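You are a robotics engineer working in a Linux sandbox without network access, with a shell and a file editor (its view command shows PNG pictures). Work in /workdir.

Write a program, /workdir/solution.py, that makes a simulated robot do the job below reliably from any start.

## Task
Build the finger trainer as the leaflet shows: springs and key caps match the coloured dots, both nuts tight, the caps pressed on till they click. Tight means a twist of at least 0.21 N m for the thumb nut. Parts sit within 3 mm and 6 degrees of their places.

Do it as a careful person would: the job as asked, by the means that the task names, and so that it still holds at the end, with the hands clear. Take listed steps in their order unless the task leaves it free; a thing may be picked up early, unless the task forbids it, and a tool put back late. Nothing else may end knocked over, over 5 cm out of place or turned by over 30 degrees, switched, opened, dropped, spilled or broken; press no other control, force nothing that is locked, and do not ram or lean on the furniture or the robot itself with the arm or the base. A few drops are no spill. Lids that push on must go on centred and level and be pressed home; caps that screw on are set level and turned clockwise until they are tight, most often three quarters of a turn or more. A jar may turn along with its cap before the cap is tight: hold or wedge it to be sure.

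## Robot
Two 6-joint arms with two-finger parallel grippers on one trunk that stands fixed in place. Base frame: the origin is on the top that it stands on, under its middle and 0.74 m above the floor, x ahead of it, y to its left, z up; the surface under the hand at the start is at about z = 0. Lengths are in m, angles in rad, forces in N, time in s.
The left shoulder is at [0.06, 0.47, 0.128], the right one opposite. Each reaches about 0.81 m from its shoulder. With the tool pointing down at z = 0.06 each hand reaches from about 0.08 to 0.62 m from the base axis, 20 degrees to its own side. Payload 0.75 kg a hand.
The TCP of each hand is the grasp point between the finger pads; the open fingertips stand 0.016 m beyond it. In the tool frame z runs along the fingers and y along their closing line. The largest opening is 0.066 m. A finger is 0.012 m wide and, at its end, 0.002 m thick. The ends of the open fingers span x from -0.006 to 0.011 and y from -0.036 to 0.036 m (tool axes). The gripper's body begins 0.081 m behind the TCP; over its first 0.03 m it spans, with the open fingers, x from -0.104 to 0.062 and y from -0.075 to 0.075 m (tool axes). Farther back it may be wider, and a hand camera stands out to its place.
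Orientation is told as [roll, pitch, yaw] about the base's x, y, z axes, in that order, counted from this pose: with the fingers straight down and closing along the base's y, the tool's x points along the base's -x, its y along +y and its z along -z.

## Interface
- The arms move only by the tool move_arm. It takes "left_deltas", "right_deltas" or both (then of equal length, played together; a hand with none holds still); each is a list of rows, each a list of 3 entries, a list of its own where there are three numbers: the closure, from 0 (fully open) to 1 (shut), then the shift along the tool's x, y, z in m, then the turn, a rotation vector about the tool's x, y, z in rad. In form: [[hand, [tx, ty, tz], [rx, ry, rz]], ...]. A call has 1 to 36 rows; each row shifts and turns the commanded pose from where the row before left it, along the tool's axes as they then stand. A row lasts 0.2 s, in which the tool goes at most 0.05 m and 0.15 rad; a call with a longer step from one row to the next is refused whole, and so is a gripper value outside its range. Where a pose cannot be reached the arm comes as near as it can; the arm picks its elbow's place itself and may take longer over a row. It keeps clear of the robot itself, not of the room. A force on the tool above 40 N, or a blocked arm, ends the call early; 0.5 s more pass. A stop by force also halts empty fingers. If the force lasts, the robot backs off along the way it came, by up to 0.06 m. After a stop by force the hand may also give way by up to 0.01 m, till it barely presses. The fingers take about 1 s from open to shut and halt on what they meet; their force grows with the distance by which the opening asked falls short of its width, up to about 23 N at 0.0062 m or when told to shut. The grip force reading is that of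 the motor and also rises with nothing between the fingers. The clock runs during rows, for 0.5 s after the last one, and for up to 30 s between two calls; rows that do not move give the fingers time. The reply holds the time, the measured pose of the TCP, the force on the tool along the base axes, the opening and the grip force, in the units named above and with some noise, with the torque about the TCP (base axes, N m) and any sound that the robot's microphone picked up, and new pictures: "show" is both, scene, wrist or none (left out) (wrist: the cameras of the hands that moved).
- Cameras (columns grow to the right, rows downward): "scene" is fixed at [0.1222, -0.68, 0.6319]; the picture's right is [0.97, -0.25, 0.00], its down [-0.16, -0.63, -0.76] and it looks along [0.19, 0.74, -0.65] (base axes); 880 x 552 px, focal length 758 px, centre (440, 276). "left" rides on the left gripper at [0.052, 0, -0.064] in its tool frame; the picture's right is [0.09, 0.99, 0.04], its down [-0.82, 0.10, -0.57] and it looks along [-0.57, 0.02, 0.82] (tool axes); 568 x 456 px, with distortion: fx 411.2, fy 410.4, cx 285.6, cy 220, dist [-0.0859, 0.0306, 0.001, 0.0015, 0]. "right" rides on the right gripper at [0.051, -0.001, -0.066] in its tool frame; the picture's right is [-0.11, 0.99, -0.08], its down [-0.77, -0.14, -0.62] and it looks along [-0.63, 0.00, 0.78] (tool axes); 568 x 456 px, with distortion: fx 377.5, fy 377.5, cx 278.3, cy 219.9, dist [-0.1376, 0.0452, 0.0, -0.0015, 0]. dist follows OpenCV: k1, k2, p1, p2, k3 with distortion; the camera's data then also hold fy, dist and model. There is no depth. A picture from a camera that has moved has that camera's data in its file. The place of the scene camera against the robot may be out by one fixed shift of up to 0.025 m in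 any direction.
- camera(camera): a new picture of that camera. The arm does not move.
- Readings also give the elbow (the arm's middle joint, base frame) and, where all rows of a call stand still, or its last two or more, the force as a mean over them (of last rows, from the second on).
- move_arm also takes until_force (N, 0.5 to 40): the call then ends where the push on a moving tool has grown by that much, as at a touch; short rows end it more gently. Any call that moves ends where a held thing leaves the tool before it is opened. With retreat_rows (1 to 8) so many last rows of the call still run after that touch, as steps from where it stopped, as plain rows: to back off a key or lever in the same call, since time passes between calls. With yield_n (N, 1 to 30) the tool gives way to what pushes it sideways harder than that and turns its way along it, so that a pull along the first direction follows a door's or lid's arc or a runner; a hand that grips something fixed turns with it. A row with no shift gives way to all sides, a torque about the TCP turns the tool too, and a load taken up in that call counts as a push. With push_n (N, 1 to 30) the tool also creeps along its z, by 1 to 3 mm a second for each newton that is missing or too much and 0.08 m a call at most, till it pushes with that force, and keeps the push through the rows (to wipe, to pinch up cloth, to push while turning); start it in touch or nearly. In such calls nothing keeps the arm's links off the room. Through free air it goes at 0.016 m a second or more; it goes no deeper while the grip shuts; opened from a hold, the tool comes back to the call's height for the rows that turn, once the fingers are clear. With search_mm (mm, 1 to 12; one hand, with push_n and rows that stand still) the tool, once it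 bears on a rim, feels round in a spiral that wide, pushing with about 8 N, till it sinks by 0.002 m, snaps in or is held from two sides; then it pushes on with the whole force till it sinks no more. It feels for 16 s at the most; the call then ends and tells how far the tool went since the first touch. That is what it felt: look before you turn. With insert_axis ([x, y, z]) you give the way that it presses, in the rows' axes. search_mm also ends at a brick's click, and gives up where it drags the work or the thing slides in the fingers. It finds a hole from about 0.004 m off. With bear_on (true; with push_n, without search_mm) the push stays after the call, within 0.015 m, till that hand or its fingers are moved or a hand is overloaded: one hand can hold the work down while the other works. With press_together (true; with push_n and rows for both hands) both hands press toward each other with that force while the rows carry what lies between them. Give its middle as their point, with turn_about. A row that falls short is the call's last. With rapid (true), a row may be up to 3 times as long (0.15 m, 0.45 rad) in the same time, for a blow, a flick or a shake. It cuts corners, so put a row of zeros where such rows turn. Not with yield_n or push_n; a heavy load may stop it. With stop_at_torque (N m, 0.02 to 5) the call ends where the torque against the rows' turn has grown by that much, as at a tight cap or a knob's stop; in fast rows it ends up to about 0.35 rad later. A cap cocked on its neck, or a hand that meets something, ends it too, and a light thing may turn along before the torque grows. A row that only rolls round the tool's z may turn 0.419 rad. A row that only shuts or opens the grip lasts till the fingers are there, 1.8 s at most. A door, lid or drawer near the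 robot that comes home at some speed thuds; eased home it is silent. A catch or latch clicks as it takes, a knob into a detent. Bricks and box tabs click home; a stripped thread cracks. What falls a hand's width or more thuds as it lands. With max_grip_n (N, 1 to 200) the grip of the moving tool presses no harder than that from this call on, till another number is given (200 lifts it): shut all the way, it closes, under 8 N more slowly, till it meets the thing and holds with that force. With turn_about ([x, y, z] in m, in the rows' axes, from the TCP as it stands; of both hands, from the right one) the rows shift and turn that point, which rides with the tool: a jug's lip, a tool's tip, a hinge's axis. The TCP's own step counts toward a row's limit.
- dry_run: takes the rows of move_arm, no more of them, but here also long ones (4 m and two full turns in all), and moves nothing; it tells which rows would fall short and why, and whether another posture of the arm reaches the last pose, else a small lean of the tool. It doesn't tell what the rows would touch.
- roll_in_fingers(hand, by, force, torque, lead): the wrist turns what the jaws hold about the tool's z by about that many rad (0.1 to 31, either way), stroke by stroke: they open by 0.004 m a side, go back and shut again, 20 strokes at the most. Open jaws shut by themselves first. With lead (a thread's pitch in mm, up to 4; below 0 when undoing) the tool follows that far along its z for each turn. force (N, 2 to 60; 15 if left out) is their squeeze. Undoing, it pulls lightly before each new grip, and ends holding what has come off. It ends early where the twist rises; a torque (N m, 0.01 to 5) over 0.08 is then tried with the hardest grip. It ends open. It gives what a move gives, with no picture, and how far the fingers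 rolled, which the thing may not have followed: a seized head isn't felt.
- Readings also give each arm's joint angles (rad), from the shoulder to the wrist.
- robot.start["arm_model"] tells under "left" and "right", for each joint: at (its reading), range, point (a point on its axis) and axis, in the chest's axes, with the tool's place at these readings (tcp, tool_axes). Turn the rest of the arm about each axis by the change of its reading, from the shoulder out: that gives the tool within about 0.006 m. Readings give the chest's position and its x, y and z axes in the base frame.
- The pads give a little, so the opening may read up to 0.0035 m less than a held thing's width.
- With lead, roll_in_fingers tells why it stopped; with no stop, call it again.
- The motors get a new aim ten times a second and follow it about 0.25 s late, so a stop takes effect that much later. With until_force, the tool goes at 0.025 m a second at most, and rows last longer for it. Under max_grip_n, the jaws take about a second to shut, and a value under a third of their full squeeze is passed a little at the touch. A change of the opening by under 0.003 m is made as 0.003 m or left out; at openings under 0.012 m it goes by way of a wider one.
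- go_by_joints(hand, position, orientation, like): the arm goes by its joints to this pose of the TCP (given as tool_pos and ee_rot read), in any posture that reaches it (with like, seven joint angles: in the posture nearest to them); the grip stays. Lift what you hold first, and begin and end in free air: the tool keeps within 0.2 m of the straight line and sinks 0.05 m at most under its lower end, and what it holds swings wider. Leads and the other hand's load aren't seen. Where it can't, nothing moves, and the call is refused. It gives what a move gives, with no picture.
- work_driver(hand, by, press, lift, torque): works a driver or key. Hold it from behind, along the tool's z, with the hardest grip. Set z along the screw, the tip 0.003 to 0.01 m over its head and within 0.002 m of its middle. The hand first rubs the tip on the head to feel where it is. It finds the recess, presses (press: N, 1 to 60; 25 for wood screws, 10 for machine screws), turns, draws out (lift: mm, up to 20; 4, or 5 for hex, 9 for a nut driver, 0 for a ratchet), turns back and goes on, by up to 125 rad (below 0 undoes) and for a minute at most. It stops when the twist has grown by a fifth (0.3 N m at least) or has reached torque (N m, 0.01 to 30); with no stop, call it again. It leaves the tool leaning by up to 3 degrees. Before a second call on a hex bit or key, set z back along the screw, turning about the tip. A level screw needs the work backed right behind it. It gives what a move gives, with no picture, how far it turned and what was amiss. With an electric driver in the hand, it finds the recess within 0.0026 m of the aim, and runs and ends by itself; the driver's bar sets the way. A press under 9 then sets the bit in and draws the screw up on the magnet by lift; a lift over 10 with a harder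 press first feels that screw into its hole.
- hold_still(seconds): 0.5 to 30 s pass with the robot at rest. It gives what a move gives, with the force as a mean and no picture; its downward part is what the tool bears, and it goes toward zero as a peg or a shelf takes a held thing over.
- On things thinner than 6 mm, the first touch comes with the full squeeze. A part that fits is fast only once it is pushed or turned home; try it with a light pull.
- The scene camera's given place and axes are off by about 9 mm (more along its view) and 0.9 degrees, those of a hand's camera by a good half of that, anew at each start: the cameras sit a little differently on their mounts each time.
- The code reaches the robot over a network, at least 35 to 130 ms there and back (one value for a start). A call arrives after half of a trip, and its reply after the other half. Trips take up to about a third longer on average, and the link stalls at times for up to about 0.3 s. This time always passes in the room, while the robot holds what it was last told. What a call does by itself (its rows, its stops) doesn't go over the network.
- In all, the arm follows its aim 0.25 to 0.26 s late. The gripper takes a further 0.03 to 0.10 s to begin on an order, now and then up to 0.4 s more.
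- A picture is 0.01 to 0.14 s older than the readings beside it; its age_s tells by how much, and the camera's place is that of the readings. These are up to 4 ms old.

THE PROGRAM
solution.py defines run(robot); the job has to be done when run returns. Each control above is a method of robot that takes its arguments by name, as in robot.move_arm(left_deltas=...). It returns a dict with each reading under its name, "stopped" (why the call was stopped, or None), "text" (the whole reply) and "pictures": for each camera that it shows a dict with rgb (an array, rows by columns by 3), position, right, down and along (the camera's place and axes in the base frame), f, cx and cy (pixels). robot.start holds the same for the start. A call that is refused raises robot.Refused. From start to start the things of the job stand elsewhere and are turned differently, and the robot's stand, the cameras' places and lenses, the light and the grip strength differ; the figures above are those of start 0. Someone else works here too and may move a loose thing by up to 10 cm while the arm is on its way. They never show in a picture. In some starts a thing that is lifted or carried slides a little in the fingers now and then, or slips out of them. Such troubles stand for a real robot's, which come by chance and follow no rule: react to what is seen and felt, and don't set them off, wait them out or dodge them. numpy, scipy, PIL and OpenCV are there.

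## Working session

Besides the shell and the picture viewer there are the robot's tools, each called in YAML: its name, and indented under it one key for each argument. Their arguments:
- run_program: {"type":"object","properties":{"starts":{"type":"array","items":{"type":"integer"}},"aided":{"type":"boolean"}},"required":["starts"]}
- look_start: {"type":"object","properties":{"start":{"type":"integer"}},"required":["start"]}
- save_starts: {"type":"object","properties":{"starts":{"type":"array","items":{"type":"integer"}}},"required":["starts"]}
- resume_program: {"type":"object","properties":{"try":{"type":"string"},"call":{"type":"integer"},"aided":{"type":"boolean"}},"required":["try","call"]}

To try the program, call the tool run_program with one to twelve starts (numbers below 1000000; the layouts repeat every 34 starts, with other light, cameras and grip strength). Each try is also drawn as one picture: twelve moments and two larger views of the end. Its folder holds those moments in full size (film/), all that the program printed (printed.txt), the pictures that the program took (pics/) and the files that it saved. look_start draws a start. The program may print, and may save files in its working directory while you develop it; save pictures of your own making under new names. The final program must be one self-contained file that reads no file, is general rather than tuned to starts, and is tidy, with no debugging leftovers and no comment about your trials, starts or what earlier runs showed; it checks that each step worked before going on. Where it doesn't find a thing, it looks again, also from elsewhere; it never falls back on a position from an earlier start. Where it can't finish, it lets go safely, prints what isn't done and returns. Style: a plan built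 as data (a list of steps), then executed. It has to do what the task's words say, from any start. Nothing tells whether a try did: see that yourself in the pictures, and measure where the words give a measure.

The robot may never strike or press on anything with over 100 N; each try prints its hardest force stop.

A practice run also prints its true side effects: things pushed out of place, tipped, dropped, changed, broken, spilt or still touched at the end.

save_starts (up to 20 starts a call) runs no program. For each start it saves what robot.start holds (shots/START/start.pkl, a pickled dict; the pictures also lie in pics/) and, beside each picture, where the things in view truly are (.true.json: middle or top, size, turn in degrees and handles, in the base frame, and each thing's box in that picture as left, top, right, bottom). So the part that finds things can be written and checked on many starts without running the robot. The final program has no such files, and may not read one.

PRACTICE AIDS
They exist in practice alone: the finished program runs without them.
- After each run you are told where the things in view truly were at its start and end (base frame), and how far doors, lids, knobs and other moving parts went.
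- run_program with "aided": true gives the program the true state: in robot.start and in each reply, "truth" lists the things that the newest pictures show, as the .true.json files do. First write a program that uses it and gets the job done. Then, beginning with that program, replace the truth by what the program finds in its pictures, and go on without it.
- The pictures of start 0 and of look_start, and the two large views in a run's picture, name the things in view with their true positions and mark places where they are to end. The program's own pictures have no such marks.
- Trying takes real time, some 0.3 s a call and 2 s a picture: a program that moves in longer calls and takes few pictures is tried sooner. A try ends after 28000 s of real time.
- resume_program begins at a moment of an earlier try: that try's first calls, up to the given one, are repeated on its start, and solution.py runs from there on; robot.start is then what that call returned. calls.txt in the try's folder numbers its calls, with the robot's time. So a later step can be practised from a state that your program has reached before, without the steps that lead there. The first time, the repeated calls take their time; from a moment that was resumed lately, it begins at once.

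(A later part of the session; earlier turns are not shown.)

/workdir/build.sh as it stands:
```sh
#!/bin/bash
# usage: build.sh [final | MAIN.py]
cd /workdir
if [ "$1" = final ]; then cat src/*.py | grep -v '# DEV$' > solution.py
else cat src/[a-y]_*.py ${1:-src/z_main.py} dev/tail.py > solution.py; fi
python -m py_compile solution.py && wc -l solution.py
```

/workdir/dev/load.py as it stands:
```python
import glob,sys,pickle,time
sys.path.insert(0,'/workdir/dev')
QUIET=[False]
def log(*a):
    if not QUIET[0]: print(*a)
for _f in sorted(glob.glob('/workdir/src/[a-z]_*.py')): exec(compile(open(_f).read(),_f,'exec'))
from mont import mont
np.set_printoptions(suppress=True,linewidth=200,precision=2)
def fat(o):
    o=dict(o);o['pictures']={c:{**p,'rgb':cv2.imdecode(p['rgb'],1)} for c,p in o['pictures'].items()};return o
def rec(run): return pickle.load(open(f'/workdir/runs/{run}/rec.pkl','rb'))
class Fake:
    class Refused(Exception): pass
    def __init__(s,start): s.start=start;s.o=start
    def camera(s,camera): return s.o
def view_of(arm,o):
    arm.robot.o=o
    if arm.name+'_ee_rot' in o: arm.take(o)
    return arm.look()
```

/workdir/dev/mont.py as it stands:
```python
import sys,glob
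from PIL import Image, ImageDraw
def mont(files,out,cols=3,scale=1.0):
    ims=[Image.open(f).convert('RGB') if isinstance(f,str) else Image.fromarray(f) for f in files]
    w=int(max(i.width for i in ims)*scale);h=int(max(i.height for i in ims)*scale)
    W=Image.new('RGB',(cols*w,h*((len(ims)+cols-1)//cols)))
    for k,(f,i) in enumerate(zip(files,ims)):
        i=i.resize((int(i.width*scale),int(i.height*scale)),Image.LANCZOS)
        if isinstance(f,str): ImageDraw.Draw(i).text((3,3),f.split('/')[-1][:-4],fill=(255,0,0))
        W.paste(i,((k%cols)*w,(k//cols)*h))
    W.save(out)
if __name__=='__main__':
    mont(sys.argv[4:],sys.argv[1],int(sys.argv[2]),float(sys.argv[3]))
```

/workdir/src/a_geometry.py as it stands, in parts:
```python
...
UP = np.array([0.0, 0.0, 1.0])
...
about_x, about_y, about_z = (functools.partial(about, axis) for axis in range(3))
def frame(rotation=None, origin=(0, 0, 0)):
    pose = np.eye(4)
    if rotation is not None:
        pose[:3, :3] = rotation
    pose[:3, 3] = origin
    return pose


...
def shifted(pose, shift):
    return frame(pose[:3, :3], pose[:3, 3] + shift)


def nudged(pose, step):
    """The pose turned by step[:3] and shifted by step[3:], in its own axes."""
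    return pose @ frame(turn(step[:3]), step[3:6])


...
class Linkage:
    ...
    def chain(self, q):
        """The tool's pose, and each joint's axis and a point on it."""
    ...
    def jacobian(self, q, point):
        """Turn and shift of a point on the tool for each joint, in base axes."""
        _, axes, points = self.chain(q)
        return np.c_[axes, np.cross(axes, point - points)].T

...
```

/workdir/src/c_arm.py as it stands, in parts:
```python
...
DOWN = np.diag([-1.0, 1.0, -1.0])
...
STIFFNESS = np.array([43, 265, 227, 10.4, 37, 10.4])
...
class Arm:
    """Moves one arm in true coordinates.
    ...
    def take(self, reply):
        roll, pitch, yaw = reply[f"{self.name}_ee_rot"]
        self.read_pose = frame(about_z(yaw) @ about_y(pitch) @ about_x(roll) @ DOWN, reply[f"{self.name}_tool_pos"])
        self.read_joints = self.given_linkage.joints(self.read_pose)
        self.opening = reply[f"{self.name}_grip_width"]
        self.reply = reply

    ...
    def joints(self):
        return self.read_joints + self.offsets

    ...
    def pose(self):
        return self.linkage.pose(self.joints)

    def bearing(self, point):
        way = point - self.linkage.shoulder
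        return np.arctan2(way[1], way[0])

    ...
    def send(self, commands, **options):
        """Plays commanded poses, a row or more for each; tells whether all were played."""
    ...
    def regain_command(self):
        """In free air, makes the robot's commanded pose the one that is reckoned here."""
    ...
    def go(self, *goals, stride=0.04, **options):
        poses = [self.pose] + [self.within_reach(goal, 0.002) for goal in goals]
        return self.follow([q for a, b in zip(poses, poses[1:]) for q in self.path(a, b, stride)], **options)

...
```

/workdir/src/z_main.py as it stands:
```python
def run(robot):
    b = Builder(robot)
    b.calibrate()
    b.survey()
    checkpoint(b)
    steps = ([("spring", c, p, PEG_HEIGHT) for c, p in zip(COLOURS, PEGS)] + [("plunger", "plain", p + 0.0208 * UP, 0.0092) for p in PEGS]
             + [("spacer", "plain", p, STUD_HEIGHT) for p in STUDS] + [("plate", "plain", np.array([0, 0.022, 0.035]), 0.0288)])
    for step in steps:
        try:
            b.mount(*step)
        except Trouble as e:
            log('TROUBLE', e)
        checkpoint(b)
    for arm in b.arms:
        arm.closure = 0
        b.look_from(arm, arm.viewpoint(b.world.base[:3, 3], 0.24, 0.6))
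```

View /workdir/view/a.png

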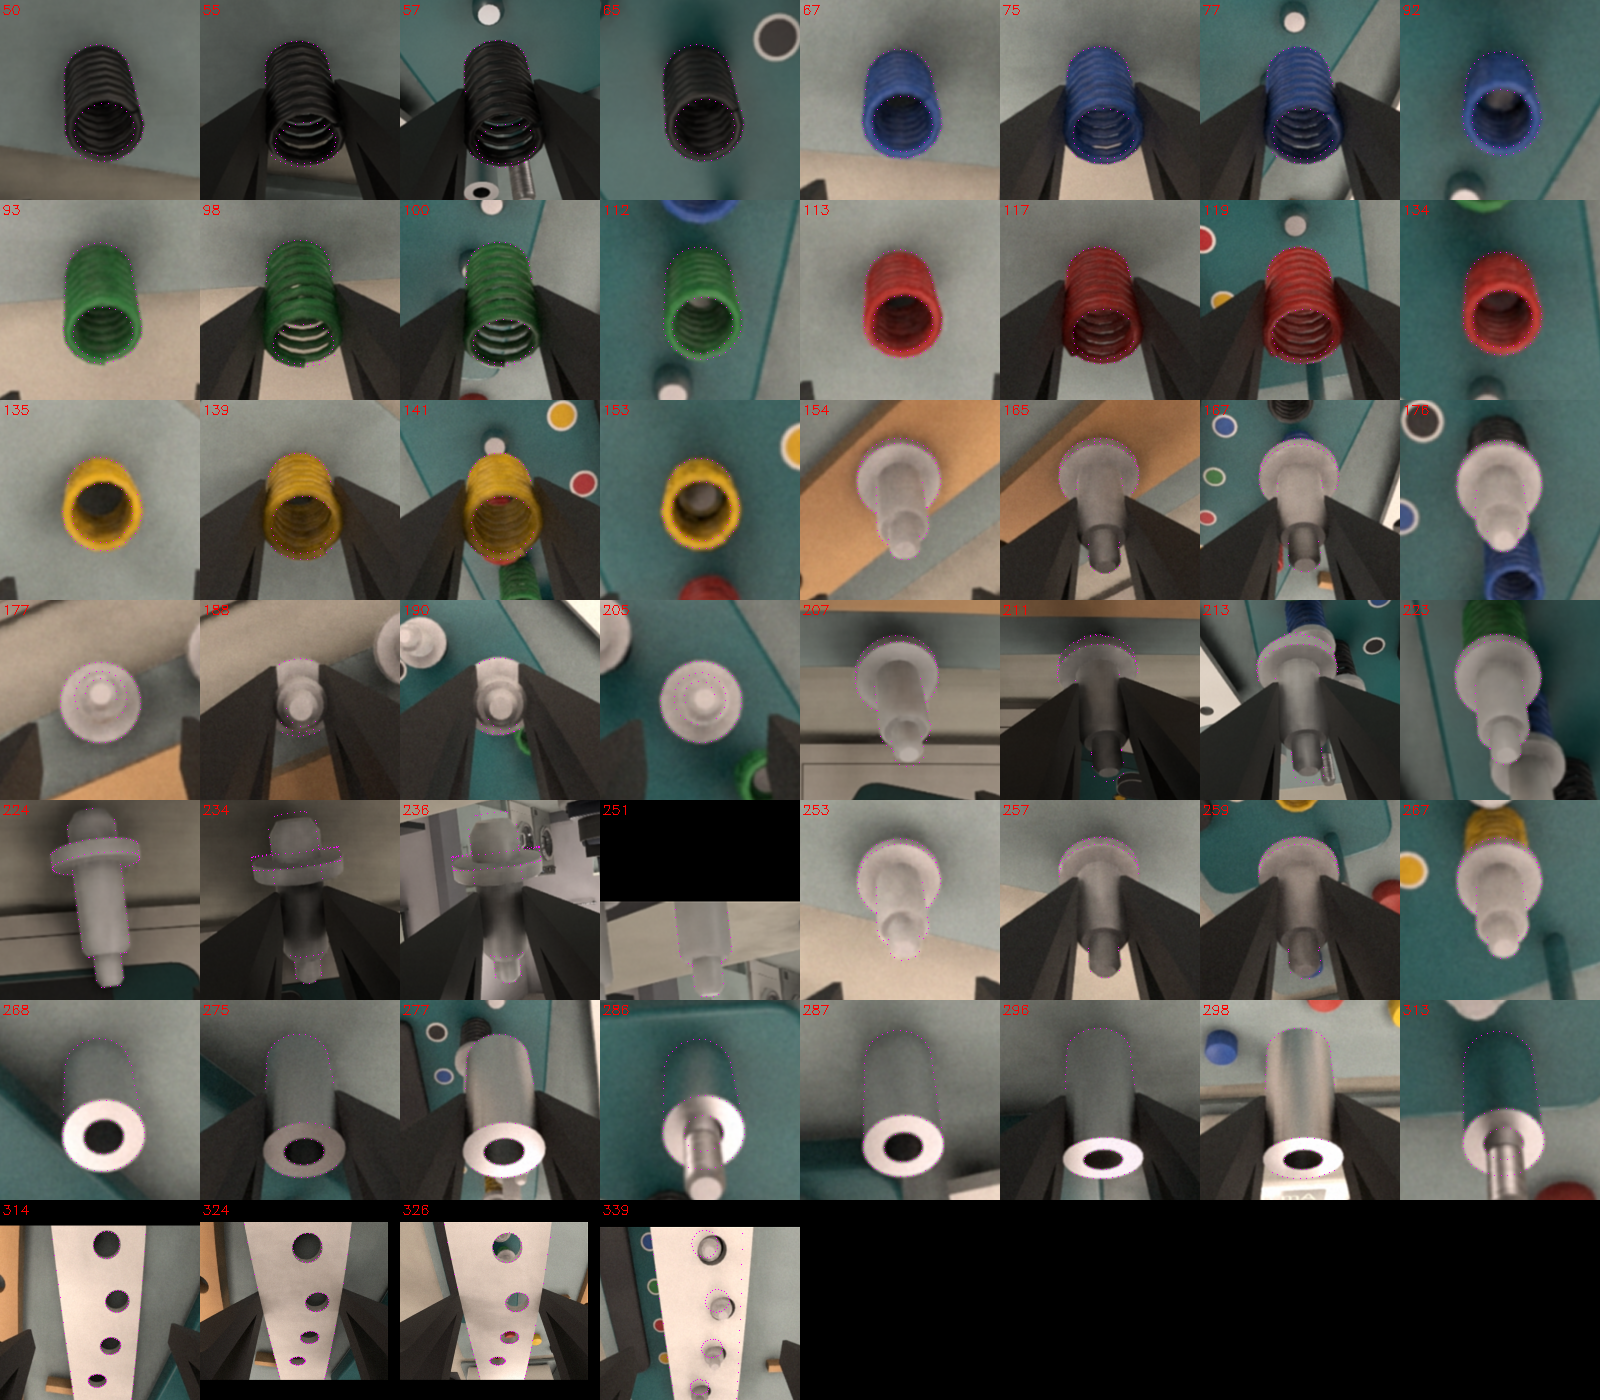

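```bash
cd /workdir/dev && cat > cmds.py <<'E'
from load import *
def commands(run):
    """per move_arm call: (index, arm name, list of commanded joints per row, read joints, reply, kwargs)"""
    R=rec(run);arms={n:Arm(Fake(fat(R[0][2])),n) for n in('left','right')};out=[]
    for i,(m,kw,o) in enumerate(R[1:],1):
        if isinstance(o,str): continue
        if m=='go_by_joints':
            a=arms[kw['hand']];r,p,y=kw['orientation'];a.command=frame(about_z(y)@about_y(p)@about_x(r)@DOWN,kw['position'])
        if m=='move_arm':
            for n,a in arms.items():
                if n+'_deltas' in kw:
                    qs=[]
                    for c,t,r in kw[n+'_deltas']: a.command=nudged(a.command,np.r_[r,t]);qs.append(a.given_linkage.joints(a.command))
                    a.take(o);out.append((i,n,np.array(qs),a.read_joints.copy(),o,kw))
    return out,arms
E
cat > t13.py <<'E'
from cmds import *
np.set_printoptions(precision=1,formatter={'float':lambda x:'%6.1f'%x})
C,arms=commands('011_start2')
for p,c in zip(C,C[1:]):
    if 72<=c[0]<=84 or 97<=c[0]<=109 or 140<=c[0]<=149 or 166<=c[0]<=178 or 242<=c[0]<=247:
        print(c[0],c[1][0],'%2d'%len(c[2]),'dcmd',(c[2][-1]-p[2][-1])*1e3,'dq',(c[3]-p[3])*1e3,'lag',(c[3]-c[2][-1])*1e3,'%.1f'%(c[4]['clock']-p[4]['clock']))
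print(C[80][4]['text'])
E
python t13.py
```

```text
72 l 13 dcmd [-274.6  177.0 -388.5   10.4  254.3  237.5] dq [-273.3  137.8 -404.6    9.6  265.2  235.6] lag [   2.5    9.4   -7.5   -0.4   10.4    2.7] 3.2
73 l  4 dcmd [  -2.6   45.3   22.6    3.8  -43.9   -1.0] dq [  -2.3   42.6   27.7    4.3  -51.6   -3.0] lag [   2.8    6.7   -2.4    0.2    2.7    0.6] 1.5
74 l  2 dcmd [  -0.3    7.8   13.5   -2.6  -17.8   -0.0] dq [  -1.7   12.3    4.4    1.7   -5.7   -2.0] lag [   1.3   11.2  -11.5    4.5   14.8   -1.4] 1.0
75 l  1 dcmd [  -0.4    1.8   -2.3    0.9    0.5   -0.6] dq [   1.0    0.4    1.7   -1.9   -1.0    1.2] lag [   2.7    9.8   -7.4    1.8   13.3    0.4] 0.8
76 l  2 dcmd [   0.3   -0.1  -15.4   -0.6   -2.3    0.4] dq [   0.1    0.3    0.6   -1.6   -9.8    0.3] lag [   2.5   10.2    8.6    0.7    5.8    0.3] 1.0
77 l  2 dcmd [   2.9  -44.8   18.4   -0.5   10.1   -2.0] dq [   0.5   -3.0    2.9   -1.4    9.1    0.7] lag [   0.1   52.0   -6.8   -0.2    4.8    3.1] 1.0
78 l  2 dcmd [   0.5   42.9  -16.4   -0.4   -7.8    0.5] dq [  -1.1    1.1    1.2    0.6   -7.3   -1.2] lag [  -1.5   10.3   10.8    0.9    5.3    1.3] 1.0
79 l  2 dcmd [   0.9  -43.5    0.7    0.2   -0.8    0.4] dq [   0.2    0.6  -12.4    1.7    6.7    0.1] lag [  -2.2   54.3   -2.3    2.3   12.8    1.0] 1.0
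80 l  2 dcmd [   0.2   47.0    8.1    0.5   12.0    0.2] dq [   2.8    5.0    1.4   -1.3    3.8   -0.1] lag [   0.4   12.3   -9.0    0.5    4.6    0.7] 1.0
81 l  4 dcmd [  -4.2  -43.8   25.5    1.8  -37.0    0.8] dq [  -1.6   -6.1   26.0    1.3  -32.0    3.1] lag [   3.0   50.0   -8.5    0.1    9.6    2.9] 1.5
82 l  4 dcmd [   0.0   44.5    5.5    0.0   -8.0    0.5] dq [  -0.4   -0.7   16.5   -0.0  -15.8   -0.6] lag [   2.6    4.8    2.5    0.1    1.8    1.8] 1.5
83 l  3 dcmd [   0.0    1.7   -6.2    0.0    1.2   -0.0] dq [   0.1    0.7   -0.9    0.0    0.2    0.1] lag [   2.6    3.7    7.8    0.1    0.8    1.9] 1.2
84 l  2 dcmd [   0.0    1.7    3.6    0.0  -11.9   -0.0] dq [  -0.3    4.7   -5.6   -0.0    0.9   -0.3] lag [   2.3    6.7   -1.4    0.0   13.5    1.7] 1.0
97 l 16 dcmd [-458.2  371.2 -817.6    0.6  444.9   54.2] dq [-457.8  385.3 -842.7    1.2  458.3   52.6] lag [   0.1   59.5  -13.4    2.4    9.8   -3.2] 3.8
98 l  5 dcmd [  -4.4   74.1   48.4   12.6  -51.8   -4.2] dq [  -2.0   21.2   62.0    9.5  -60.0   -1.1] lag [   2.5    6.6    0.2   -0.8    1.5   -0.2] 1.7
99 l  2 dcmd [  -1.7    4.1   17.3    0.8  -20.8   -1.5] dq [  -1.5    8.1   13.4    0.3  -20.6   -1.7] lag [   2.8   10.6   -3.7   -1.3    1.7   -0.4] 1.0
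100 l  2 dcmd [  -0.3  -49.8   -0.2   -0.3    6.8    0.1] dq [  -0.6   -0.2   -7.4    3.4   15.9   -0.5] lag [   2.5   60.2  -10.8    2.3   10.9   -1.0] 1.0
101 l  2 dcmd [  -1.3   52.8  -24.0    1.0    2.3   -0.1] dq [  -1.1   17.2  -35.9   -0.5   12.4   -0.8] lag [   2.8   24.7  -22.7    0.9   20.9   -1.6] 1.0
102 l  2 dcmd [   0.1    5.5   -9.6   -0.1   20.1   -0.2] dq [   0.2    5.9   -8.0   -0.3   17.3    0.2] lag [   3.0   25.0  -21.1    0.7   18.1   -1.2] 1.0
103 l  1 dcmd [   0.1    2.3   -1.9   -0.1    0.1    0.1] dq [  -0.1   -0.2    1.5    0.4   -0.3   -0.1] lag [   2.8   22.4  -17.7    1.2   17.7   -1.4] 0.8
104 l  1 dcmd [  -0.0    0.3    1.4    0.1   -2.6   -0.0] dq [  -0.8    0.0   -0.0   -0.0    0.0   -0.8] lag [   2.0   22.2  -19.1    1.0   20.4   -2.1] 0.8
105 l  1 dcmd [   2.1    0.5    1.0   -0.0   -2.3    1.2] dq [   0.1   -2.2    5.5   -0.9   -3.0   -0.0] lag [   0.0   19.5  -14.6    0.1   19.8   -3.3] 0.8
106 l  4 dcmd [   1.2  -61.2   65.7   -3.3  -61.9    1.3] dq [   0.5  -25.7   65.5   -2.3  -66.9    2.1] lag [  -0.6   55.0  -14.8    1.1   14.7   -2.4] 1.4
107 l  4 dcmd [   0.0   40.7    7.8    1.9   -8.9   -1.3] dq [  -0.3   -0.2   14.4    1.8  -14.9   -0.6] lag [  -1.0   14.2   -8.2    1.1    8.7   -1.7] 1.4
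108 l  3 dcmd [   0.0    0.8    0.3   -1.8   -1.0   -0.1] dq [   0.4    3.0   -1.7   -1.9   -0.5   -1.5] lag [  -0.6   16.4  -10.2    1.1    9.1   -3.1] 1.2
109 l  3 dcmd [   0.0    0.9    9.8    1.9   -5.9    1.2] dq [   0.5   -3.3    9.9   -0.7   -8.4    0.5] lag [  -0.1   12.2  -10.1   -1.5    6.5   -3.8] 1.2
140 l 29 dcmd [  92.6  485.6 -862.6  400.3  411.9 -2551.1] dq [  87.7  498.1 -869.2  395.8  411.8 -2543.7] lag [  -3.5   10.1   -5.8    2.4    6.0   -2.3] 6.9
141 l  4 dcmd [   1.8   23.8   66.8   -0.3  -88.2    6.9] dq [   1.4   18.5   74.7    0.1  -93.2    1.1] lag [  -3.9    4.8    2.2    2.8    1.0   -8.2] 1.5
142 l  4 dcmd [   0.7   21.5   24.5   -0.4  -43.5    0.6] dq [   2.8   17.9   28.7   -1.8  -47.9    3.1] lag [  -1.7    1.2    6.3    1.3   -3.5   -5.7] 1.4
143 l  2 dcmd [  -4.7    0.8    6.9   -0.4   -1.8   -4.7] dq [  -0.8    6.5   -1.4    0.6    2.5   -0.9] lag [   2.2    6.9   -2.0    2.3    0.8   -2.0] 1.0
144 l  2 dcmd [  -0.6  -54.5   -1.7    0.2    0.7   -0.1] dq [  -2.6   -8.3   -0.8    0.3    3.3   -2.7] lag [   0.2   53.1   -1.1    2.4    3.4   -4.6] 1.0
145 l  2 dcmd [   4.2   52.9   -0.7    0.1   -2.2    2.6] dq [  -0.1    8.0   -0.3    1.5   -2.8   -0.5] lag [  -4.1    8.2   -0.8    3.8    2.9   -7.7] 1.0
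146 l  2 dcmd [   0.7  -48.7   -0.9    0.4    0.1    0.2] dq [   0.1   -2.0   -0.2   -1.4   -0.4    0.4] lag [  -4.7   54.9   -0.2    1.9    2.3   -7.5] 1.0
147 l  1 dcmd [   1.3    0.0   -0.3   -0.4   -0.1    0.8] dq [   0.9    0.4   -1.0   -0.9    1.1    3.1] lag [  -5.2   55.2   -0.9    1.5    3.5   -5.2] 0.8
148 l  1 dcmd [   0.9    0.1   -0.6   -0.3    0.3    0.7] dq [   2.0    0.1   -0.5    0.0    0.4    2.0] lag [  -4.1   55.1   -0.8    1.8    3.6   -3.9] 0.8
149 l  1 dcmd [   0.0    0.0    0.0    0.0    0.0    0.0] dq [   0.4   -4.4    2.0   -0.1   -2.1    0.4] lag [  -3.7   50.8    1.3    1.7    1.4   -3.5] 1.2
166 r 17 dcmd [ 998.8 1175.5 -972.5  -90.9 -355.2  665.8] dq [1015.3 1154.8 -963.6  -91.7 -346.4  670.5] lag [   0.8    2.0    5.2    1.7    0.1   -6.6] 4.0
167 r  4 dcmd [ -11.3   46.0   29.3    2.3  -69.6    6.5] dq [  -8.9   44.1   33.5    2.5  -74.3    6.2] lag [   3.3    0.1    9.4    1.9   -4.6   -6.9] 1.5
168 r  1 dcmd [   5.7    0.6    1.9    0.1   -0.6    0.3] dq [   0.9    4.0    3.9   -0.9   -0.2    6.8] lag [  -1.6    3.5   11.4    1.0   -4.1   -0.4] 1.0
169 r  2 dcmd [   1.7  -51.6    6.0   -0.3   -2.8   -4.4] dq [   3.6   -3.2    3.7    0.5    0.4    0.5] lag [   0.3   51.9    9.1    1.8   -0.9    4.4] 1.0
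170 r  1 dcmd [  -5.4   -0.9   -1.9    0.2   -3.6   -1.8] dq [  -0.9    1.4   -5.2    1.6    1.5   -3.7] lag [   4.8   54.2    5.9    3.3    4.3    2.5] 0.8
171 r  1 dcmd [  -0.9    0.6   -2.5    0.5   -0.2   -1.7] dq [  -1.1   -2.5    2.3   -0.8   -4.1    1.1] lag [   4.6   51.0   10.7    1.9    0.4    5.3] 0.8
172 r  5 dcmd [   5.3   70.2   20.2   -3.7  -38.7    9.8] dq [   0.8   24.4    8.4   -2.1  -34.6    7.2] lag [   0.1    5.2   -1.2    3.5    4.6    2.7] 1.6
173 r  1 dcmd [   0.1    2.3    0.5    0.1   13.2   -4.6] dq [   0.1    4.2    0.4   -0.3    4.1   -4.3] lag [   0.1    7.1   -1.3    3.1   -4.5    3.0] 0.8
174 r  2 dcmd [   0.0  -46.7    1.1   -0.1    1.9   -1.0] dq [  -0.1   -1.3    6.6    0.4    0.5   -6.7] lag [  -0.0   52.6    4.2    3.6   -5.9   -2.7] 1.0
175 r  2 dcmd [  -0.0   -2.1   -6.0    0.1  -11.8   -1.3] dq [  -0.0   -7.5    2.0   -1.5  -11.8    2.0] lag [  -0.0   47.1   12.3    2.0   -5.9    0.5] 1.0
176 r  2 dcmd [  -0.0   43.4   11.8   -0.5    3.2    2.1] dq [   0.1    2.2   -0.9    1.3    3.9   -0.2] lag [   0.1    5.9   -0.4    3.7   -5.2   -1.8] 1.0
177 r  1 dcmd [   0.0    1.2    0.4    0.4    1.8    1.2] dq [   0.4    1.6    1.9   -1.0    0.7    1.1] lag [   0.5    6.4    1.1    2.4   -6.3   -1.9] 0.8
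178 r  1 dcmd [   0.0    0.0    0.0    0.0    0.0    0.0] dq [  -0.1    1.5   -0.6    2.0    5.2   -0.8] lag [   0.3    7.8    0.5    4.3   -1.1   -2.7] 1.3
242 r 14 dcmd [ -96.4  685.1 -791.6 -420.8   57.4  942.0] dq [ -89.5  649.8 -806.0 -425.8   69.7  951.6] lag [   4.3    2.7    1.8    4.9    5.4   -2.4] 3.6
243 r  5 dcmd [ -17.5   93.3  -85.4    8.4  -23.1  -18.6] dq [ -18.8   90.0  -55.4    6.8  -38.8   -7.7] lag [   3.0   -0.6   31.8    3.3  -10.3    8.5] 1.7
244 r  5 dcmd [  -0.2   20.5   46.4  -12.5  -34.4   21.0] dq [   0.5   29.4   19.0  -12.5  -21.4   16.0] lag [   3.8    8.4    4.4    3.2    2.7    3.5] 1.6
245 r  2 dcmd [   0.3  -51.3  -26.7   -0.8   -4.4   -5.1] dq [  -0.1   -0.3  -33.3    2.7    1.7  -10.2] lag [   3.4   59.4   -2.2    6.7    8.8   -1.5] 1.1
246 r  2 dcmd [   3.9   56.8    2.5    0.8   28.1   -2.1] dq [  -0.1   -0.4   15.6   -1.2    4.6    2.0] lag [  -0.6    2.2   10.9    4.7  -14.7    2.6] 1.0
247 r  1 dcmd [   0.0    0.0    0.0    0.0    0.0    0.0] dq [   0.0    3.2    3.5    2.5    7.6   -1.4] lag [  -0.5    5.4   14.5    7.3   -7.1    1.1] 1.0
clock: 205.5
left_tool_pos: [0.3106, 0.0042, 0.0529]
left_ee_rot: [0.003, 0.044, -1.152]
left_ft_force: [-3.9, 10.1, 0.6]
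left_mean force: [-4.98, 10.28, 0.63]
left_moment: [0.02, 0.05, -0.03]
left_grip_width: 0.0256
left_grasp_force: 0.0
left_joint angles: [1.08, 0.726, 0.0, 1.047, -0.007, 1.414, -0.072]
left_elbow: [0.175, 0.255, 0.313]
right_tool_pos: [0.2578, -0.4191, 0.2407]
right_ee_rot: [0.011, 0.002, 0.237]
right_ft_force: [7.3, 2.7, 2.4]
right_mean force: [6.97, 2.44, 2.88]
right_moment: [-0.03, -0.29, 0.02]
right_grip_width: 0.0659
right_grasp_force: 0.0
right_joint angles: [0.241, -0.51, 0.0, 2.009, 0.01, 1.646, 0.003]
right_elbow: [-0.0321, -0.4931, 0.419]
left joints allow a turn about the tool's z of: [2.967, -3.142]
chest position: [0.0001, -0.0, 0.1278]
chest axes: [[1.0, 0.0, 0.0], [0.0, 1.0, 0.0], [0.0, 0.0, 1.0]]
```

```bash
cd /workdir/dev && cat > t13.py <<'E'
from cmds import *
np.set_printoptions(precision=1,formatter={'float':lambda x:'%6.1f'%x})
C,arms=commands('011_start2')
def tau(c):
    a=arms[c[1]];q=c[3];J=a.given_linkage.jacobian(q,a.given_linkage.pose(q)[:3,3]);o=c[4]
    return J.T@np.r_[o[c[1]+'_moment'],o[c[1]+'_ft_force']]
for p,c in zip(C,C[1:]):
    if 72<=c[0]<=84 or 97<=c[0]<=109 or 242<=c[0]<=247:
        a=arms[c[1]];q=c[3];J=a.given_linkage.jacobian(q,a.given_linkage.pose(q)[:3,3])
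        r=(c[3]-c[2][-1])-tau(c)/STIFFNESS
        print(c[0],c[1][0],'%2d'%len(c[2]),'lag',(c[3]-c[2][-1])*1e3,'tau/K',tau(c)/STIFFNESS*1e3,'cart',J@r*1e3)
print(C[0][4]['text'][-200:]);print(C[0][4].keys())
E
python t13.py; sed -n 98,104p ../runs/011_start2/calls.txt | cut -c1-300
```

```text
72 l 13 lag [   2.5    9.4   -7.5   -0.4   10.4    2.7] tau/K [   2.1   -7.0   -5.6    2.2   -2.0    0.1] cart [  22.5   15.0   -1.9   -1.4    2.0   -8.1]
73 l  4 lag [   2.8    6.7   -2.4    0.2    2.7    0.6] tau/K [   7.5   -8.2   -6.3    9.4   -1.5    3.2] cart [  16.1   18.8   -0.6   -5.0    0.3   -9.0]
74 l  2 lag [   1.3   11.2  -11.5    4.5   14.8   -1.4] tau/K [ -10.0   -8.4   -6.8  -10.8   -4.0    2.0] cart [  37.0    2.3   12.3    6.2    7.6   -8.8]
75 l  1 lag [   2.7    9.8   -7.4    1.8   13.3    0.4] tau/K [  10.3   -4.9   -1.7   17.2   12.4    2.1] cart [   1.5   17.9   -3.4   -6.1   -3.6   -6.1]
76 l  2 lag [   2.5   10.2    8.6    0.7    5.8    0.3] tau/K [  -6.9    2.5    9.3   -1.9   47.7    0.7] cart [ -29.6  -18.7    9.1    8.6   -4.5   -4.2]
77 l  2 lag [   0.1   52.0   -6.8   -0.2    4.8    3.1] tau/K [  11.6   -0.1  -14.9   13.0  -88.5   -1.8] cart [ 129.2   84.0  -13.7  -18.9   17.0  -28.8]
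78 l  2 lag [  -1.5   10.3   10.8    0.9    5.3    1.3] tau/K [   8.7    2.5    9.4   20.4   47.7   -0.2] cart [ -38.4    1.5   -8.6   -4.6  -11.1   -4.9]
79 l  2 lag [  -2.2   54.3   -2.3    2.3   12.8    1.0] tau/K [  -9.9    9.5    7.2  -24.1    2.0   -1.8] cart [  52.8   -1.3    0.9    7.1    6.6  -20.9]
80 l  2 lag [   0.4   12.3   -9.0    0.5    4.6    0.7] tau/K [  10.3   -0.9    6.7    7.4   38.2   -4.6] cart [ -35.2  -10.8  -14.3   -1.2  -11.8   -2.8]
81 l  4 lag [   3.0   50.0   -8.5    0.1    9.6    2.9] tau/K [   6.3   -1.4  -16.2    9.5  -82.3    1.2] cart [ 128.8   79.4   -2.6  -14.4   19.3  -28.7]
82 l  4 lag [   2.6    4.8    2.5    0.1    1.8    1.8] tau/K [  10.4   -6.8   -7.1   13.4  -10.9    2.3] cart [  23.6   27.4   -4.6   -8.7    2.0   -8.7]
83 l  3 lag [   2.6    3.7    7.8    0.1    0.8    1.9] tau/K [   1.7   -1.7    5.0    0.4   34.9    0.1] cart [ -23.0  -11.8   -1.1    3.0   -4.8   -4.0]
84 l  2 lag [   2.3    6.7   -1.4    0.0   13.5    1.7] tau/K [  -3.8    1.8   15.5  -10.8   77.0    0.0] cart [ -61.6  -44.8    1.9   12.6  -12.2    1.8]
97 l 16 lag [   0.1   59.5  -13.4    2.4    9.8   -3.2] tau/K [   7.8   -6.0  -20.5    6.1 -120.1   -1.8] cart [ 179.5   93.9   -6.2  -17.3   23.5  -38.3]
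98 l  5 lag [   2.5    6.6    0.2   -0.8    1.5   -0.2] tau/K [  14.5   -6.5   -6.2   14.5  -12.7    2.5] cart [  23.4   28.6   -8.9  -10.9   -0.0   -9.1]
99 l  2 lag [   2.8   10.6   -3.7   -1.3    1.7   -0.4] tau/K [  -8.2   -7.8   -5.9  -21.0   -4.2    0.7] cart [  32.6   -5.8   11.3    7.7    7.0  -10.9]
100 l  2 lag [   2.5   60.2  -10.8    2.3   10.9   -1.0] tau/K [  -1.6    7.6    2.1   -6.8  -21.5    3.7] cart [  68.7   23.5    9.0    0.6    8.0  -25.3]
101 l  2 lag [   2.8   24.7  -22.7    0.9   20.9   -1.6] tau/K [  14.0   10.5   20.7   12.7   98.3    2.8] cart [-100.9  -36.8   -7.7    2.7  -24.9    4.0]
102 l  2 lag [   3.0   25.0  -21.1    0.7   18.1   -1.2] tau/K [  13.2   10.5   21.3   17.1  104.1    0.7] cart [-109.2  -35.9   -9.5    2.9  -26.3    3.0]
103 l  1 lag [   2.8   22.4  -17.7    1.2   17.7   -1.4] tau/K [   1.3    9.8   20.4    3.0   99.8    4.3] cart [ -97.0  -46.2    6.0   10.7  -20.7    2.9]
104 l  1 lag [   2.0   22.2  -19.1    1.0   20.4   -2.1] tau/K [  14.0   -0.8    2.2   20.0   21.3    2.2] cart [  -7.7   17.1   -7.5   -8.0   -7.5   -6.8]
105 l  1 lag [   0.0   19.5  -14.6    0.1   19.8   -3.3] tau/K [  -0.7    2.5    8.7   -0.6   53.9    0.2] cart [ -35.9  -18.7    3.7    5.1   -9.2   -3.2]
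106 l  4 lag [  -0.6   55.0  -14.8    1.1   14.7   -2.4] tau/K [  -4.6   -8.8  -20.8   -7.3 -100.4    1.4] cart [ 169.6   74.1    8.7   -9.1   27.3  -36.7]
107 l  4 lag [  -1.0   14.2   -8.2    1.1    8.7   -1.7] tau/K [   1.2   -9.0   -8.0   -2.4  -13.2   -4.4] cart [  41.8   16.8   -4.9   -3.1    5.1  -12.7]
108 l  3 lag [  -0.6   16.4  -10.2    1.1    9.1   -3.1] tau/K [   5.1   -3.5   -0.3    5.6   13.2   -1.9] cart [   3.3    6.7   -4.1   -3.0   -3.2   -8.3]
109 l  3 lag [  -0.1   12.2  -10.1   -1.5    6.5   -3.8] tau/K [  -5.4  -31.0  -29.4   -9.2  -63.5   -3.5] cart [ 122.1   51.8    5.8   -5.4   21.2  -29.3]
242 r 14 lag [   4.3    2.7    1.8    4.9    5.4   -2.4] tau/K [  -3.5   -8.4   -4.6  -17.7    4.1   -0.2] cart [  -1.7   28.9    7.1   -7.8    4.1  -10.8]
243 r  5 lag [   3.0   -0.6   31.8    3.3  -10.3    8.5] tau/K [ -27.4    4.8   17.1   -3.5   92.3   -4.4] cart [  81.3  -46.1   47.8   -7.7   28.6    5.8]
244 r  5 lag [   3.8    8.4    4.4    3.2    2.7    3.5] tau/K [ -15.4   -5.4    0.7  -16.1   26.2   -3.2] cart [  19.6   13.6   16.8  -10.7   12.6   -9.6]
245 r  2 lag [   3.4   59.4   -2.2    6.7    8.8   -1.5] tau/K [  12.4    5.9   -2.2   11.9  -30.1   -1.3] cart [ -74.4   52.4  -19.5   -1.3  -14.1  -38.1]
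246 r  2 lag [  -0.6    2.2   10.9    4.7  -14.7    2.6] tau/K [   6.9   -6.7   -4.8   -7.0  -10.5    0.4] cart [  -7.4   22.6  -10.0   -0.3   -4.9  -12.0]
247 r  1 lag [  -0.5    5.4   14.5    7.3   -7.1    1.1] tau/K [ -19.6   -1.4    5.0  -19.6   33.8   -5.0] cart [  38.5    8.4   21.2  -10.4   15.7   -6.2]
elbow: [-0.028, -0.4929, 0.4199]
right joints allow a turn about the tool's z of: [2.967, -2.967]
chest position: [0.0001, -0.0, 0.1278]
chest axes: [[1.0, 0.0, 0.0], [0.0, 1.0, 0.0], [0.0, 0.0, 1.0]]
dict_keys(['stopped', 'text', 'clock', 'left_tool_pos', 'left_ee_rot', 'left_ft_force', 'left_moment', 'left_grip_width', 'left_grasp_force', 'left_joint angles', 'left_elbow', 'right_tool_pos', 'right_ee_rot', 'right_ft_force', 'right_moment', 'right_grip_width', 'right_grasp_force', 'right_joint angles', 'right_elbow', "right joints allow a turn about the tool's z of", 'chest position', 'chest axes', 'pictures'])
98 226.4 s move_arm
99 227.4 s move_arm
100 228.4 s move_arm
101 229.4 s move_arm
102 230.4 s move_arm
103 231.2 s move_arm
104 232.0 s move_arm
```

```bash
cd /workdir/dev && cat > t13.py <<'E'
from cmds import *
np.set_printoptions(precision=1,formatter={'float':lambda x:'%6.1f'%x})
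C,arms=commands('011_start2')
def tau(c):
    a=arms[c[1]];q=c[3];J=a.given_linkage.jacobian(q,a.given_linkage.chain(q)[2][3]);o=c[4]
    return (J[3:].T@np.r_[o[c[1]+'_ft_force']])[:3]
for p,c in zip(C,C[1:]):
    if 72<=c[0]<=88 or 97<=c[0]<=109 or 242<=c[0]<=247:
        a=arms[c[1]];q=c[3];J=a.given_linkage.jacobian(q,a.given_linkage.pose(q)[:3,3])
        r=(c[3]-c[2][-1]);e=(J@r).reshape(2,3)@about_z(q[0])
        print(c[0],c[1][0],'%2d'%len(c[2]),'lag',r[[0,1,2,4]]*1e3,'tau',tau(c)*10,'dq',(c[3]-p[3])[[0,1,2,4]]*1e3,'pitch,r,z',np.r_[e[0,1],e[1,0],e[1,2]]*1e3, np.array(c[4][c[1]+'_moment'])@about_z(q[0])*100)
E
python t13.py
```

```text
72 l 13 lag [   2.5    9.4   -7.5   10.4] tau [   0.9  -17.9  -12.0] dq [-273.3  137.8 -404.6  265.2] pitch,r,z [  12.3   -0.6   -2.7] [  -1.6   22.4    0.0]
73 l  4 lag [   2.8    6.7   -2.4    2.7] tau [   3.6  -21.1  -13.8] dq [  -2.3   42.6   27.7  -51.6] pitch,r,z [   7.1   -0.3   -2.9] [  -4.7   25.2   -3.0]
74 l  2 lag [   1.3   11.2  -11.5   14.8] tau [  -4.1  -20.8  -14.0] dq [  -1.7   12.3    4.4   -5.7] pitch,r,z [  14.5   -0.8   -2.5] [   2.8   22.3   -2.0]
75 l  1 lag [   2.7    9.8   -7.4   13.3] tau [   4.7  -17.5   -8.4] dq [   1.0    0.4    1.7   -1.0] pitch,r,z [  15.7   -1.4   -2.9] [  -0.3   22.8   -2.0]
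76 l  2 lag [   2.5   10.2    8.6    5.8] tau [  -3.0  -11.0    3.5] dq [   0.1    0.3    0.6   -9.8] pitch,r,z [  24.7   -4.0   -7.8] [   9.1   23.5   -1.0]
77 l  2 lag [   0.1   52.0   -6.8    4.8] tau [   5.0   32.4   -1.0] dq [   0.5   -3.0    2.9    9.1] pitch,r,z [  50.0   -2.5  -25.4] [  -4.7  -25.8    2.0]
78 l  2 lag [  -1.5   10.3   10.8    5.3] tau [   3.7  -11.0    3.6] dq [  -1.1    1.1    1.2   -7.3] pitch,r,z [  26.4   -4.4   -8.5] [   7.8   23.1    0.0]
79 l  2 lag [  -2.2   54.3   -2.3   12.8] tau [  -4.6   24.4   15.7] dq [   0.2    0.6  -12.4    6.7] pitch,r,z [  64.7   -5.2  -28.0] [  -7.4  -24.4    2.0]
80 l  2 lag [   0.4   12.3   -9.0    4.6] tau [   3.9  -16.5    1.0] dq [   2.8    5.0    1.4    3.8] pitch,r,z [   7.8    0.6   -3.9] [  -6.0  -21.7    5.0]
81 l  4 lag [   3.0   50.0   -8.5    9.6] tau [   3.1   26.7   -6.4] dq [  -1.6   -6.1   26.0  -32.0] pitch,r,z [  51.1   -3.1  -23.9] [  -2.0   26.0   -1.0]
82 l  4 lag [   2.6    4.8    2.5    1.8] tau [   4.8  -13.9  -12.0] dq [  -0.4   -0.7   16.5  -15.8] pitch,r,z [   9.0   -1.3   -3.2] [  -4.7   25.2   -2.0]
83 l  3 lag [   2.6    3.7    7.8    0.8] tau [   0.7  -17.5   -1.6] dq [   0.1    0.7   -0.9    0.2] pitch,r,z [  12.3   -2.4   -4.2] [  -2.1    4.5    0.0]
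84 l  2 lag [   2.3    6.7   -1.4   13.5] tau [  -1.9  -23.6    6.7] dq [  -0.3    4.7   -5.6    0.9] pitch,r,z [  18.9   -2.8   -3.1] [  -4.1  -20.5    0.0]
85 l  1 lag [   2.9   11.3   -3.1   14.8] tau [   7.1  -16.6    4.7] dq [   0.6    4.6   -1.8    1.3] pitch,r,z [  23.0   -3.0   -5.0] [  -3.5    4.1   -3.0]
86 l  5 lag [   2.6   51.3    3.4    4.4] tau [  -1.6   28.5   16.6] dq [   0.0  -20.9  -48.6   69.5] pitch,r,z [  59.1   -4.2  -28.1] [   9.3  -18.6    2.0]
87 l  4 lag [   1.0   13.4   28.0  -11.0] tau [   5.1    1.7   12.6] dq [  -1.9   -7.3 -124.9  144.2] pitch,r,z [  30.4   -3.5  -15.3] [  -1.4  -19.6   -4.0]
88 l 14 lag [   0.8    2.9    0.4    3.6] tau [   4.2  -16.7  -12.4] dq [ 436.1 -286.6  599.0 -353.4] pitch,r,z [   6.9   -0.9   -1.4] [  -4.0   22.0   -1.0]
97 l 16 lag [   0.1   59.5  -13.4    9.8] tau [   3.3   28.4   -2.1] dq [-457.8  385.3 -842.7  458.3] pitch,r,z [  55.9   -0.9  -29.3] [  -5.4   22.8    2.0]
98 l  5 lag [   2.5    6.6    0.2    1.5] tau [   6.6  -12.5   -9.5] dq [  -2.0   21.2   62.0  -60.0] pitch,r,z [   8.3   -0.7   -3.7] [  -9.0   20.1   -2.0]
99 l  2 lag [   2.8   10.6   -3.7    1.7] tau [  -3.5  -19.2  -11.9] dq [  -1.5    8.1   13.4  -20.6] pitch,r,z [   8.6   -0.2   -4.8] [ -10.4   24.1    0.0]
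100 l  2 lag [   2.5   60.2  -10.8   10.9] tau [  -0.2   28.0   12.7] dq [  -0.6   -0.2   -7.4   15.9] pitch,r,z [  60.2   -3.5  -30.3] [  -5.3  -24.2   -4.0]
101 l  2 lag [   2.8   24.7  -22.7   20.9] tau [   5.8   -8.5   10.5] dq [  -1.1   17.2  -35.9   12.4] pitch,r,z [  22.8   -1.0   -7.0] [  -6.2  -21.5   -3.0]
102 l  2 lag [   3.0   25.0  -21.1   18.1] tau [   5.3  -10.8    9.8] dq [   0.2    5.9   -8.0   17.3] pitch,r,z [  22.1   -0.9   -7.7] [   0.1  -17.9   -1.0]
103 l  1 lag [   2.8   22.4  -17.7   17.7] tau [   0.5  -11.0    9.3] dq [  -0.1   -0.2    1.5   -0.3] pitch,r,z [  22.5   -1.3   -7.2] [   2.3  -22.3   -5.0]
104 l  1 lag [   2.0   22.2  -19.1   20.4] tau [   6.3  -10.1   -2.9] dq [  -0.8    0.0   -0.0    0.0] pitch,r,z [  23.4   -1.5   -6.6] [  -1.4   15.2   -2.0]
105 l  1 lag [   0.0   19.5  -14.6   19.8] tau [  -0.5  -13.4   -0.2] dq [   0.1   -2.2    5.5   -3.0] pitch,r,z [  24.6   -2.2   -6.4] [   1.2   22.8    0.0]
106 l  4 lag [  -0.6   55.0  -14.8   14.7] tau [  -1.5   14.0  -10.1] dq [   0.5  -25.7   65.5  -66.9] pitch,r,z [  54.9   -3.4  -26.4] [  -3.3   29.5   -1.0]
107 l  4 lag [  -1.0   14.2   -8.2    8.7] tau [   0.1  -18.8  -13.3] dq [  -0.3   -0.2   14.4  -14.9] pitch,r,z [  14.6   -0.9   -5.5] [  -3.7   24.1    5.0]
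108 l  3 lag [  -0.6   16.4  -10.2    9.1] tau [   2.0  -14.3   -5.5] dq [   0.4    3.0   -1.7   -0.5] pitch,r,z [  15.3   -0.7   -6.1] [  -1.4    1.8    2.0]
109 l  3 lag [  -0.1   12.2  -10.1    6.5] tau [  -2.4  -58.6  -43.1] dq [   0.5   -3.3    9.9   -8.4] pitch,r,z [   8.6    0.1   -3.8] [  -3.7   26.4    4.0]
242 r 14 lag [   4.3    2.7    1.8    5.4] tau [  -0.2  -23.3  -11.7] dq [ -89.5  649.8 -806.0   69.7] pitch,r,z [  10.3   -1.2   -3.1] [   1.4   30.4   -8.0]
243 r  5 lag [   3.0   -0.6   31.8  -10.3] tau [  -2.3  -19.9    6.0] dq [ -18.8   90.0  -55.4  -38.8] pitch,r,z [  19.3   -4.8  -11.1] [  -7.8   29.9   -7.0]
244 r  5 lag [   3.8    8.4    4.4    2.7] tau [  -3.4  -23.5   -7.4] dq [   0.5   29.4   19.0  -21.4] pitch,r,z [  14.5   -2.1   -7.5] [   4.4   30.8   -3.0]
245 r  2 lag [   3.4   59.4   -2.2    8.8] tau [   1.3   25.8    5.3] dq [  -0.1   -0.3  -33.3    1.7] pitch,r,z [  66.0   -5.7  -39.2] [  -0.8   21.4   -5.0]
246 r  2 lag [  -0.6    2.2   10.9  -14.7] tau [   2.2  -13.9   -7.0] dq [  -0.1   -0.4   15.6    4.6] pitch,r,z [  -1.5   -0.0   -4.7] [  -0.9  -24.1    6.0]
247 r  1 lag [  -0.5    5.4   14.5   -7.1] tau [  -4.4  -15.6   -0.3] dq [   0.0    3.2    3.5    7.6] pitch,r,z [  12.8   -2.5   -8.8] [  -6.3  -14.3    7.0]
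```

```bash
cd /workdir && cat > dev/m1.py <<'E'
def run(robot):
    arm = Arm(robot, 'left'); other = Arm(robot, 'right')
    arm.regain_command(); other.regain_command(); other.go(other.home)
    spot = np.array([0.31, 0.0, 0.11])
    pose = frame(about_z(arm.bearing(spot)) @ DOWN, spot)
    arm.go(shifted(pose, 0.05 * UP), pose)
    L = arm.given_linkage
    q = L.joints(arm.command)
    def step(j, d, n):
        for _ in range(n):
            q[j] += d * 1e-3; arm.send([L.pose(q)])
    step(0, 0, 6)
    step(1, 2, 8); step(1, -6, 12); step(1, 6, 12)
    step(2, 3, 8); step(2, -3, 12); step(2, 3, 10)
    step(4, -3, 6); step(4, 3, 10); step(4, -3, 10)
    step(0, 1, 10); step(0, -1, 12)
    for _ in range(4): step(1, -45, 1); step(1, 45, 1)
    step(0, 0, 4)
E
./build.sh dev/m1.py
```

```text
1321 solution.py
```

run_program:
  starts: [2]

```text
start 2: the program ran to its end; ended at 112 s after 132 calls; force stops 0; side effects: none; picture: runs/012_start2/film.png
truly, at the start (base frame, m): trainer base middle [0.274, -0.023, 0.046], turned -99.0 degrees; black spring middle [0.346, 0.124, 0.022], turned 95.0 degrees; plunger middle [0.464, 0.138, 0.028], turned -75.0 degrees; blue spring middle [0.388, 0.122, 0.022], turned 38.0 degrees; plunger middle [0.514, 0.005, 0.028], turned 100.0 degrees; green spring middle [0.423, 0.195, 0.022], turned 177.0 degrees; plunger middle [0.511, -0.079, 0.028], turned -28.0 degrees; red spring middle [0.322, 0.197, 0.022], turned -4.0 degrees; plunger middle [0.477, -0.096, 0.031], turned -167.0 degrees; yellow spring middle [0.284, 0.143, 0.022], turned 82.0 degrees; plunger middle [0.473, -0.148, 0.031], turned 59.0 degrees; guide plate middle [0.411, -0.041, 0.022], turned 70.0 degrees; spacer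 middle [0.315, 0.228, 0.024], turned 147.0 degrees; spacer middle [0.339, -0.265, 0.024], turned 119.0 degrees; black key cap middle [0.265, -0.212, 0.013], turned -130.0 degrees; blue key cap middle [0.439, 0.108, 0.013], turned -41.0 degrees
truly, at the end (base frame, m): trainer base middle [0.274, -0.023, 0.046], turned -99.0 degrees; black spring middle [0.346, 0.124, 0.022], turned 95.0 degrees; plunger middle [0.464, 0.138, 0.028], turned -75.0 degrees; blue spring middle [0.388, 0.122, 0.022], turned 38.0 degrees; plunger middle [0.514, 0.005, 0.028], turned 100.0 degrees; green spring middle [0.423, 0.195, 0.022], turned 177.0 degrees; plunger middle [0.511, -0.079, 0.028], turned -28.0 degrees; red spring middle [0.322, 0.197, 0.022], turned -4.0 degrees; plunger middle [0.477, -0.096, 0.031], turned -167.0 degrees; yellow spring middle [0.284, 0.143, 0.022], turned 82.0 degrees; plunger middle [0.473, -0.148, 0.031], turned 59.0 degrees; guide plate middle [0.411, -0.041, 0.022], turned 70.0 degrees; spacer middle [0.339, -0.265, 0.024], turned 119.0 degrees; black key cap middle [0.265, -0.212, 0.013], turned -130.0 degrees; blue key cap middle [0.439, 0.108, 0.013], turned -41.0 degrees; green key cap middle [0.476, -0.299, 0.013], turned 64.0 degrees
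```

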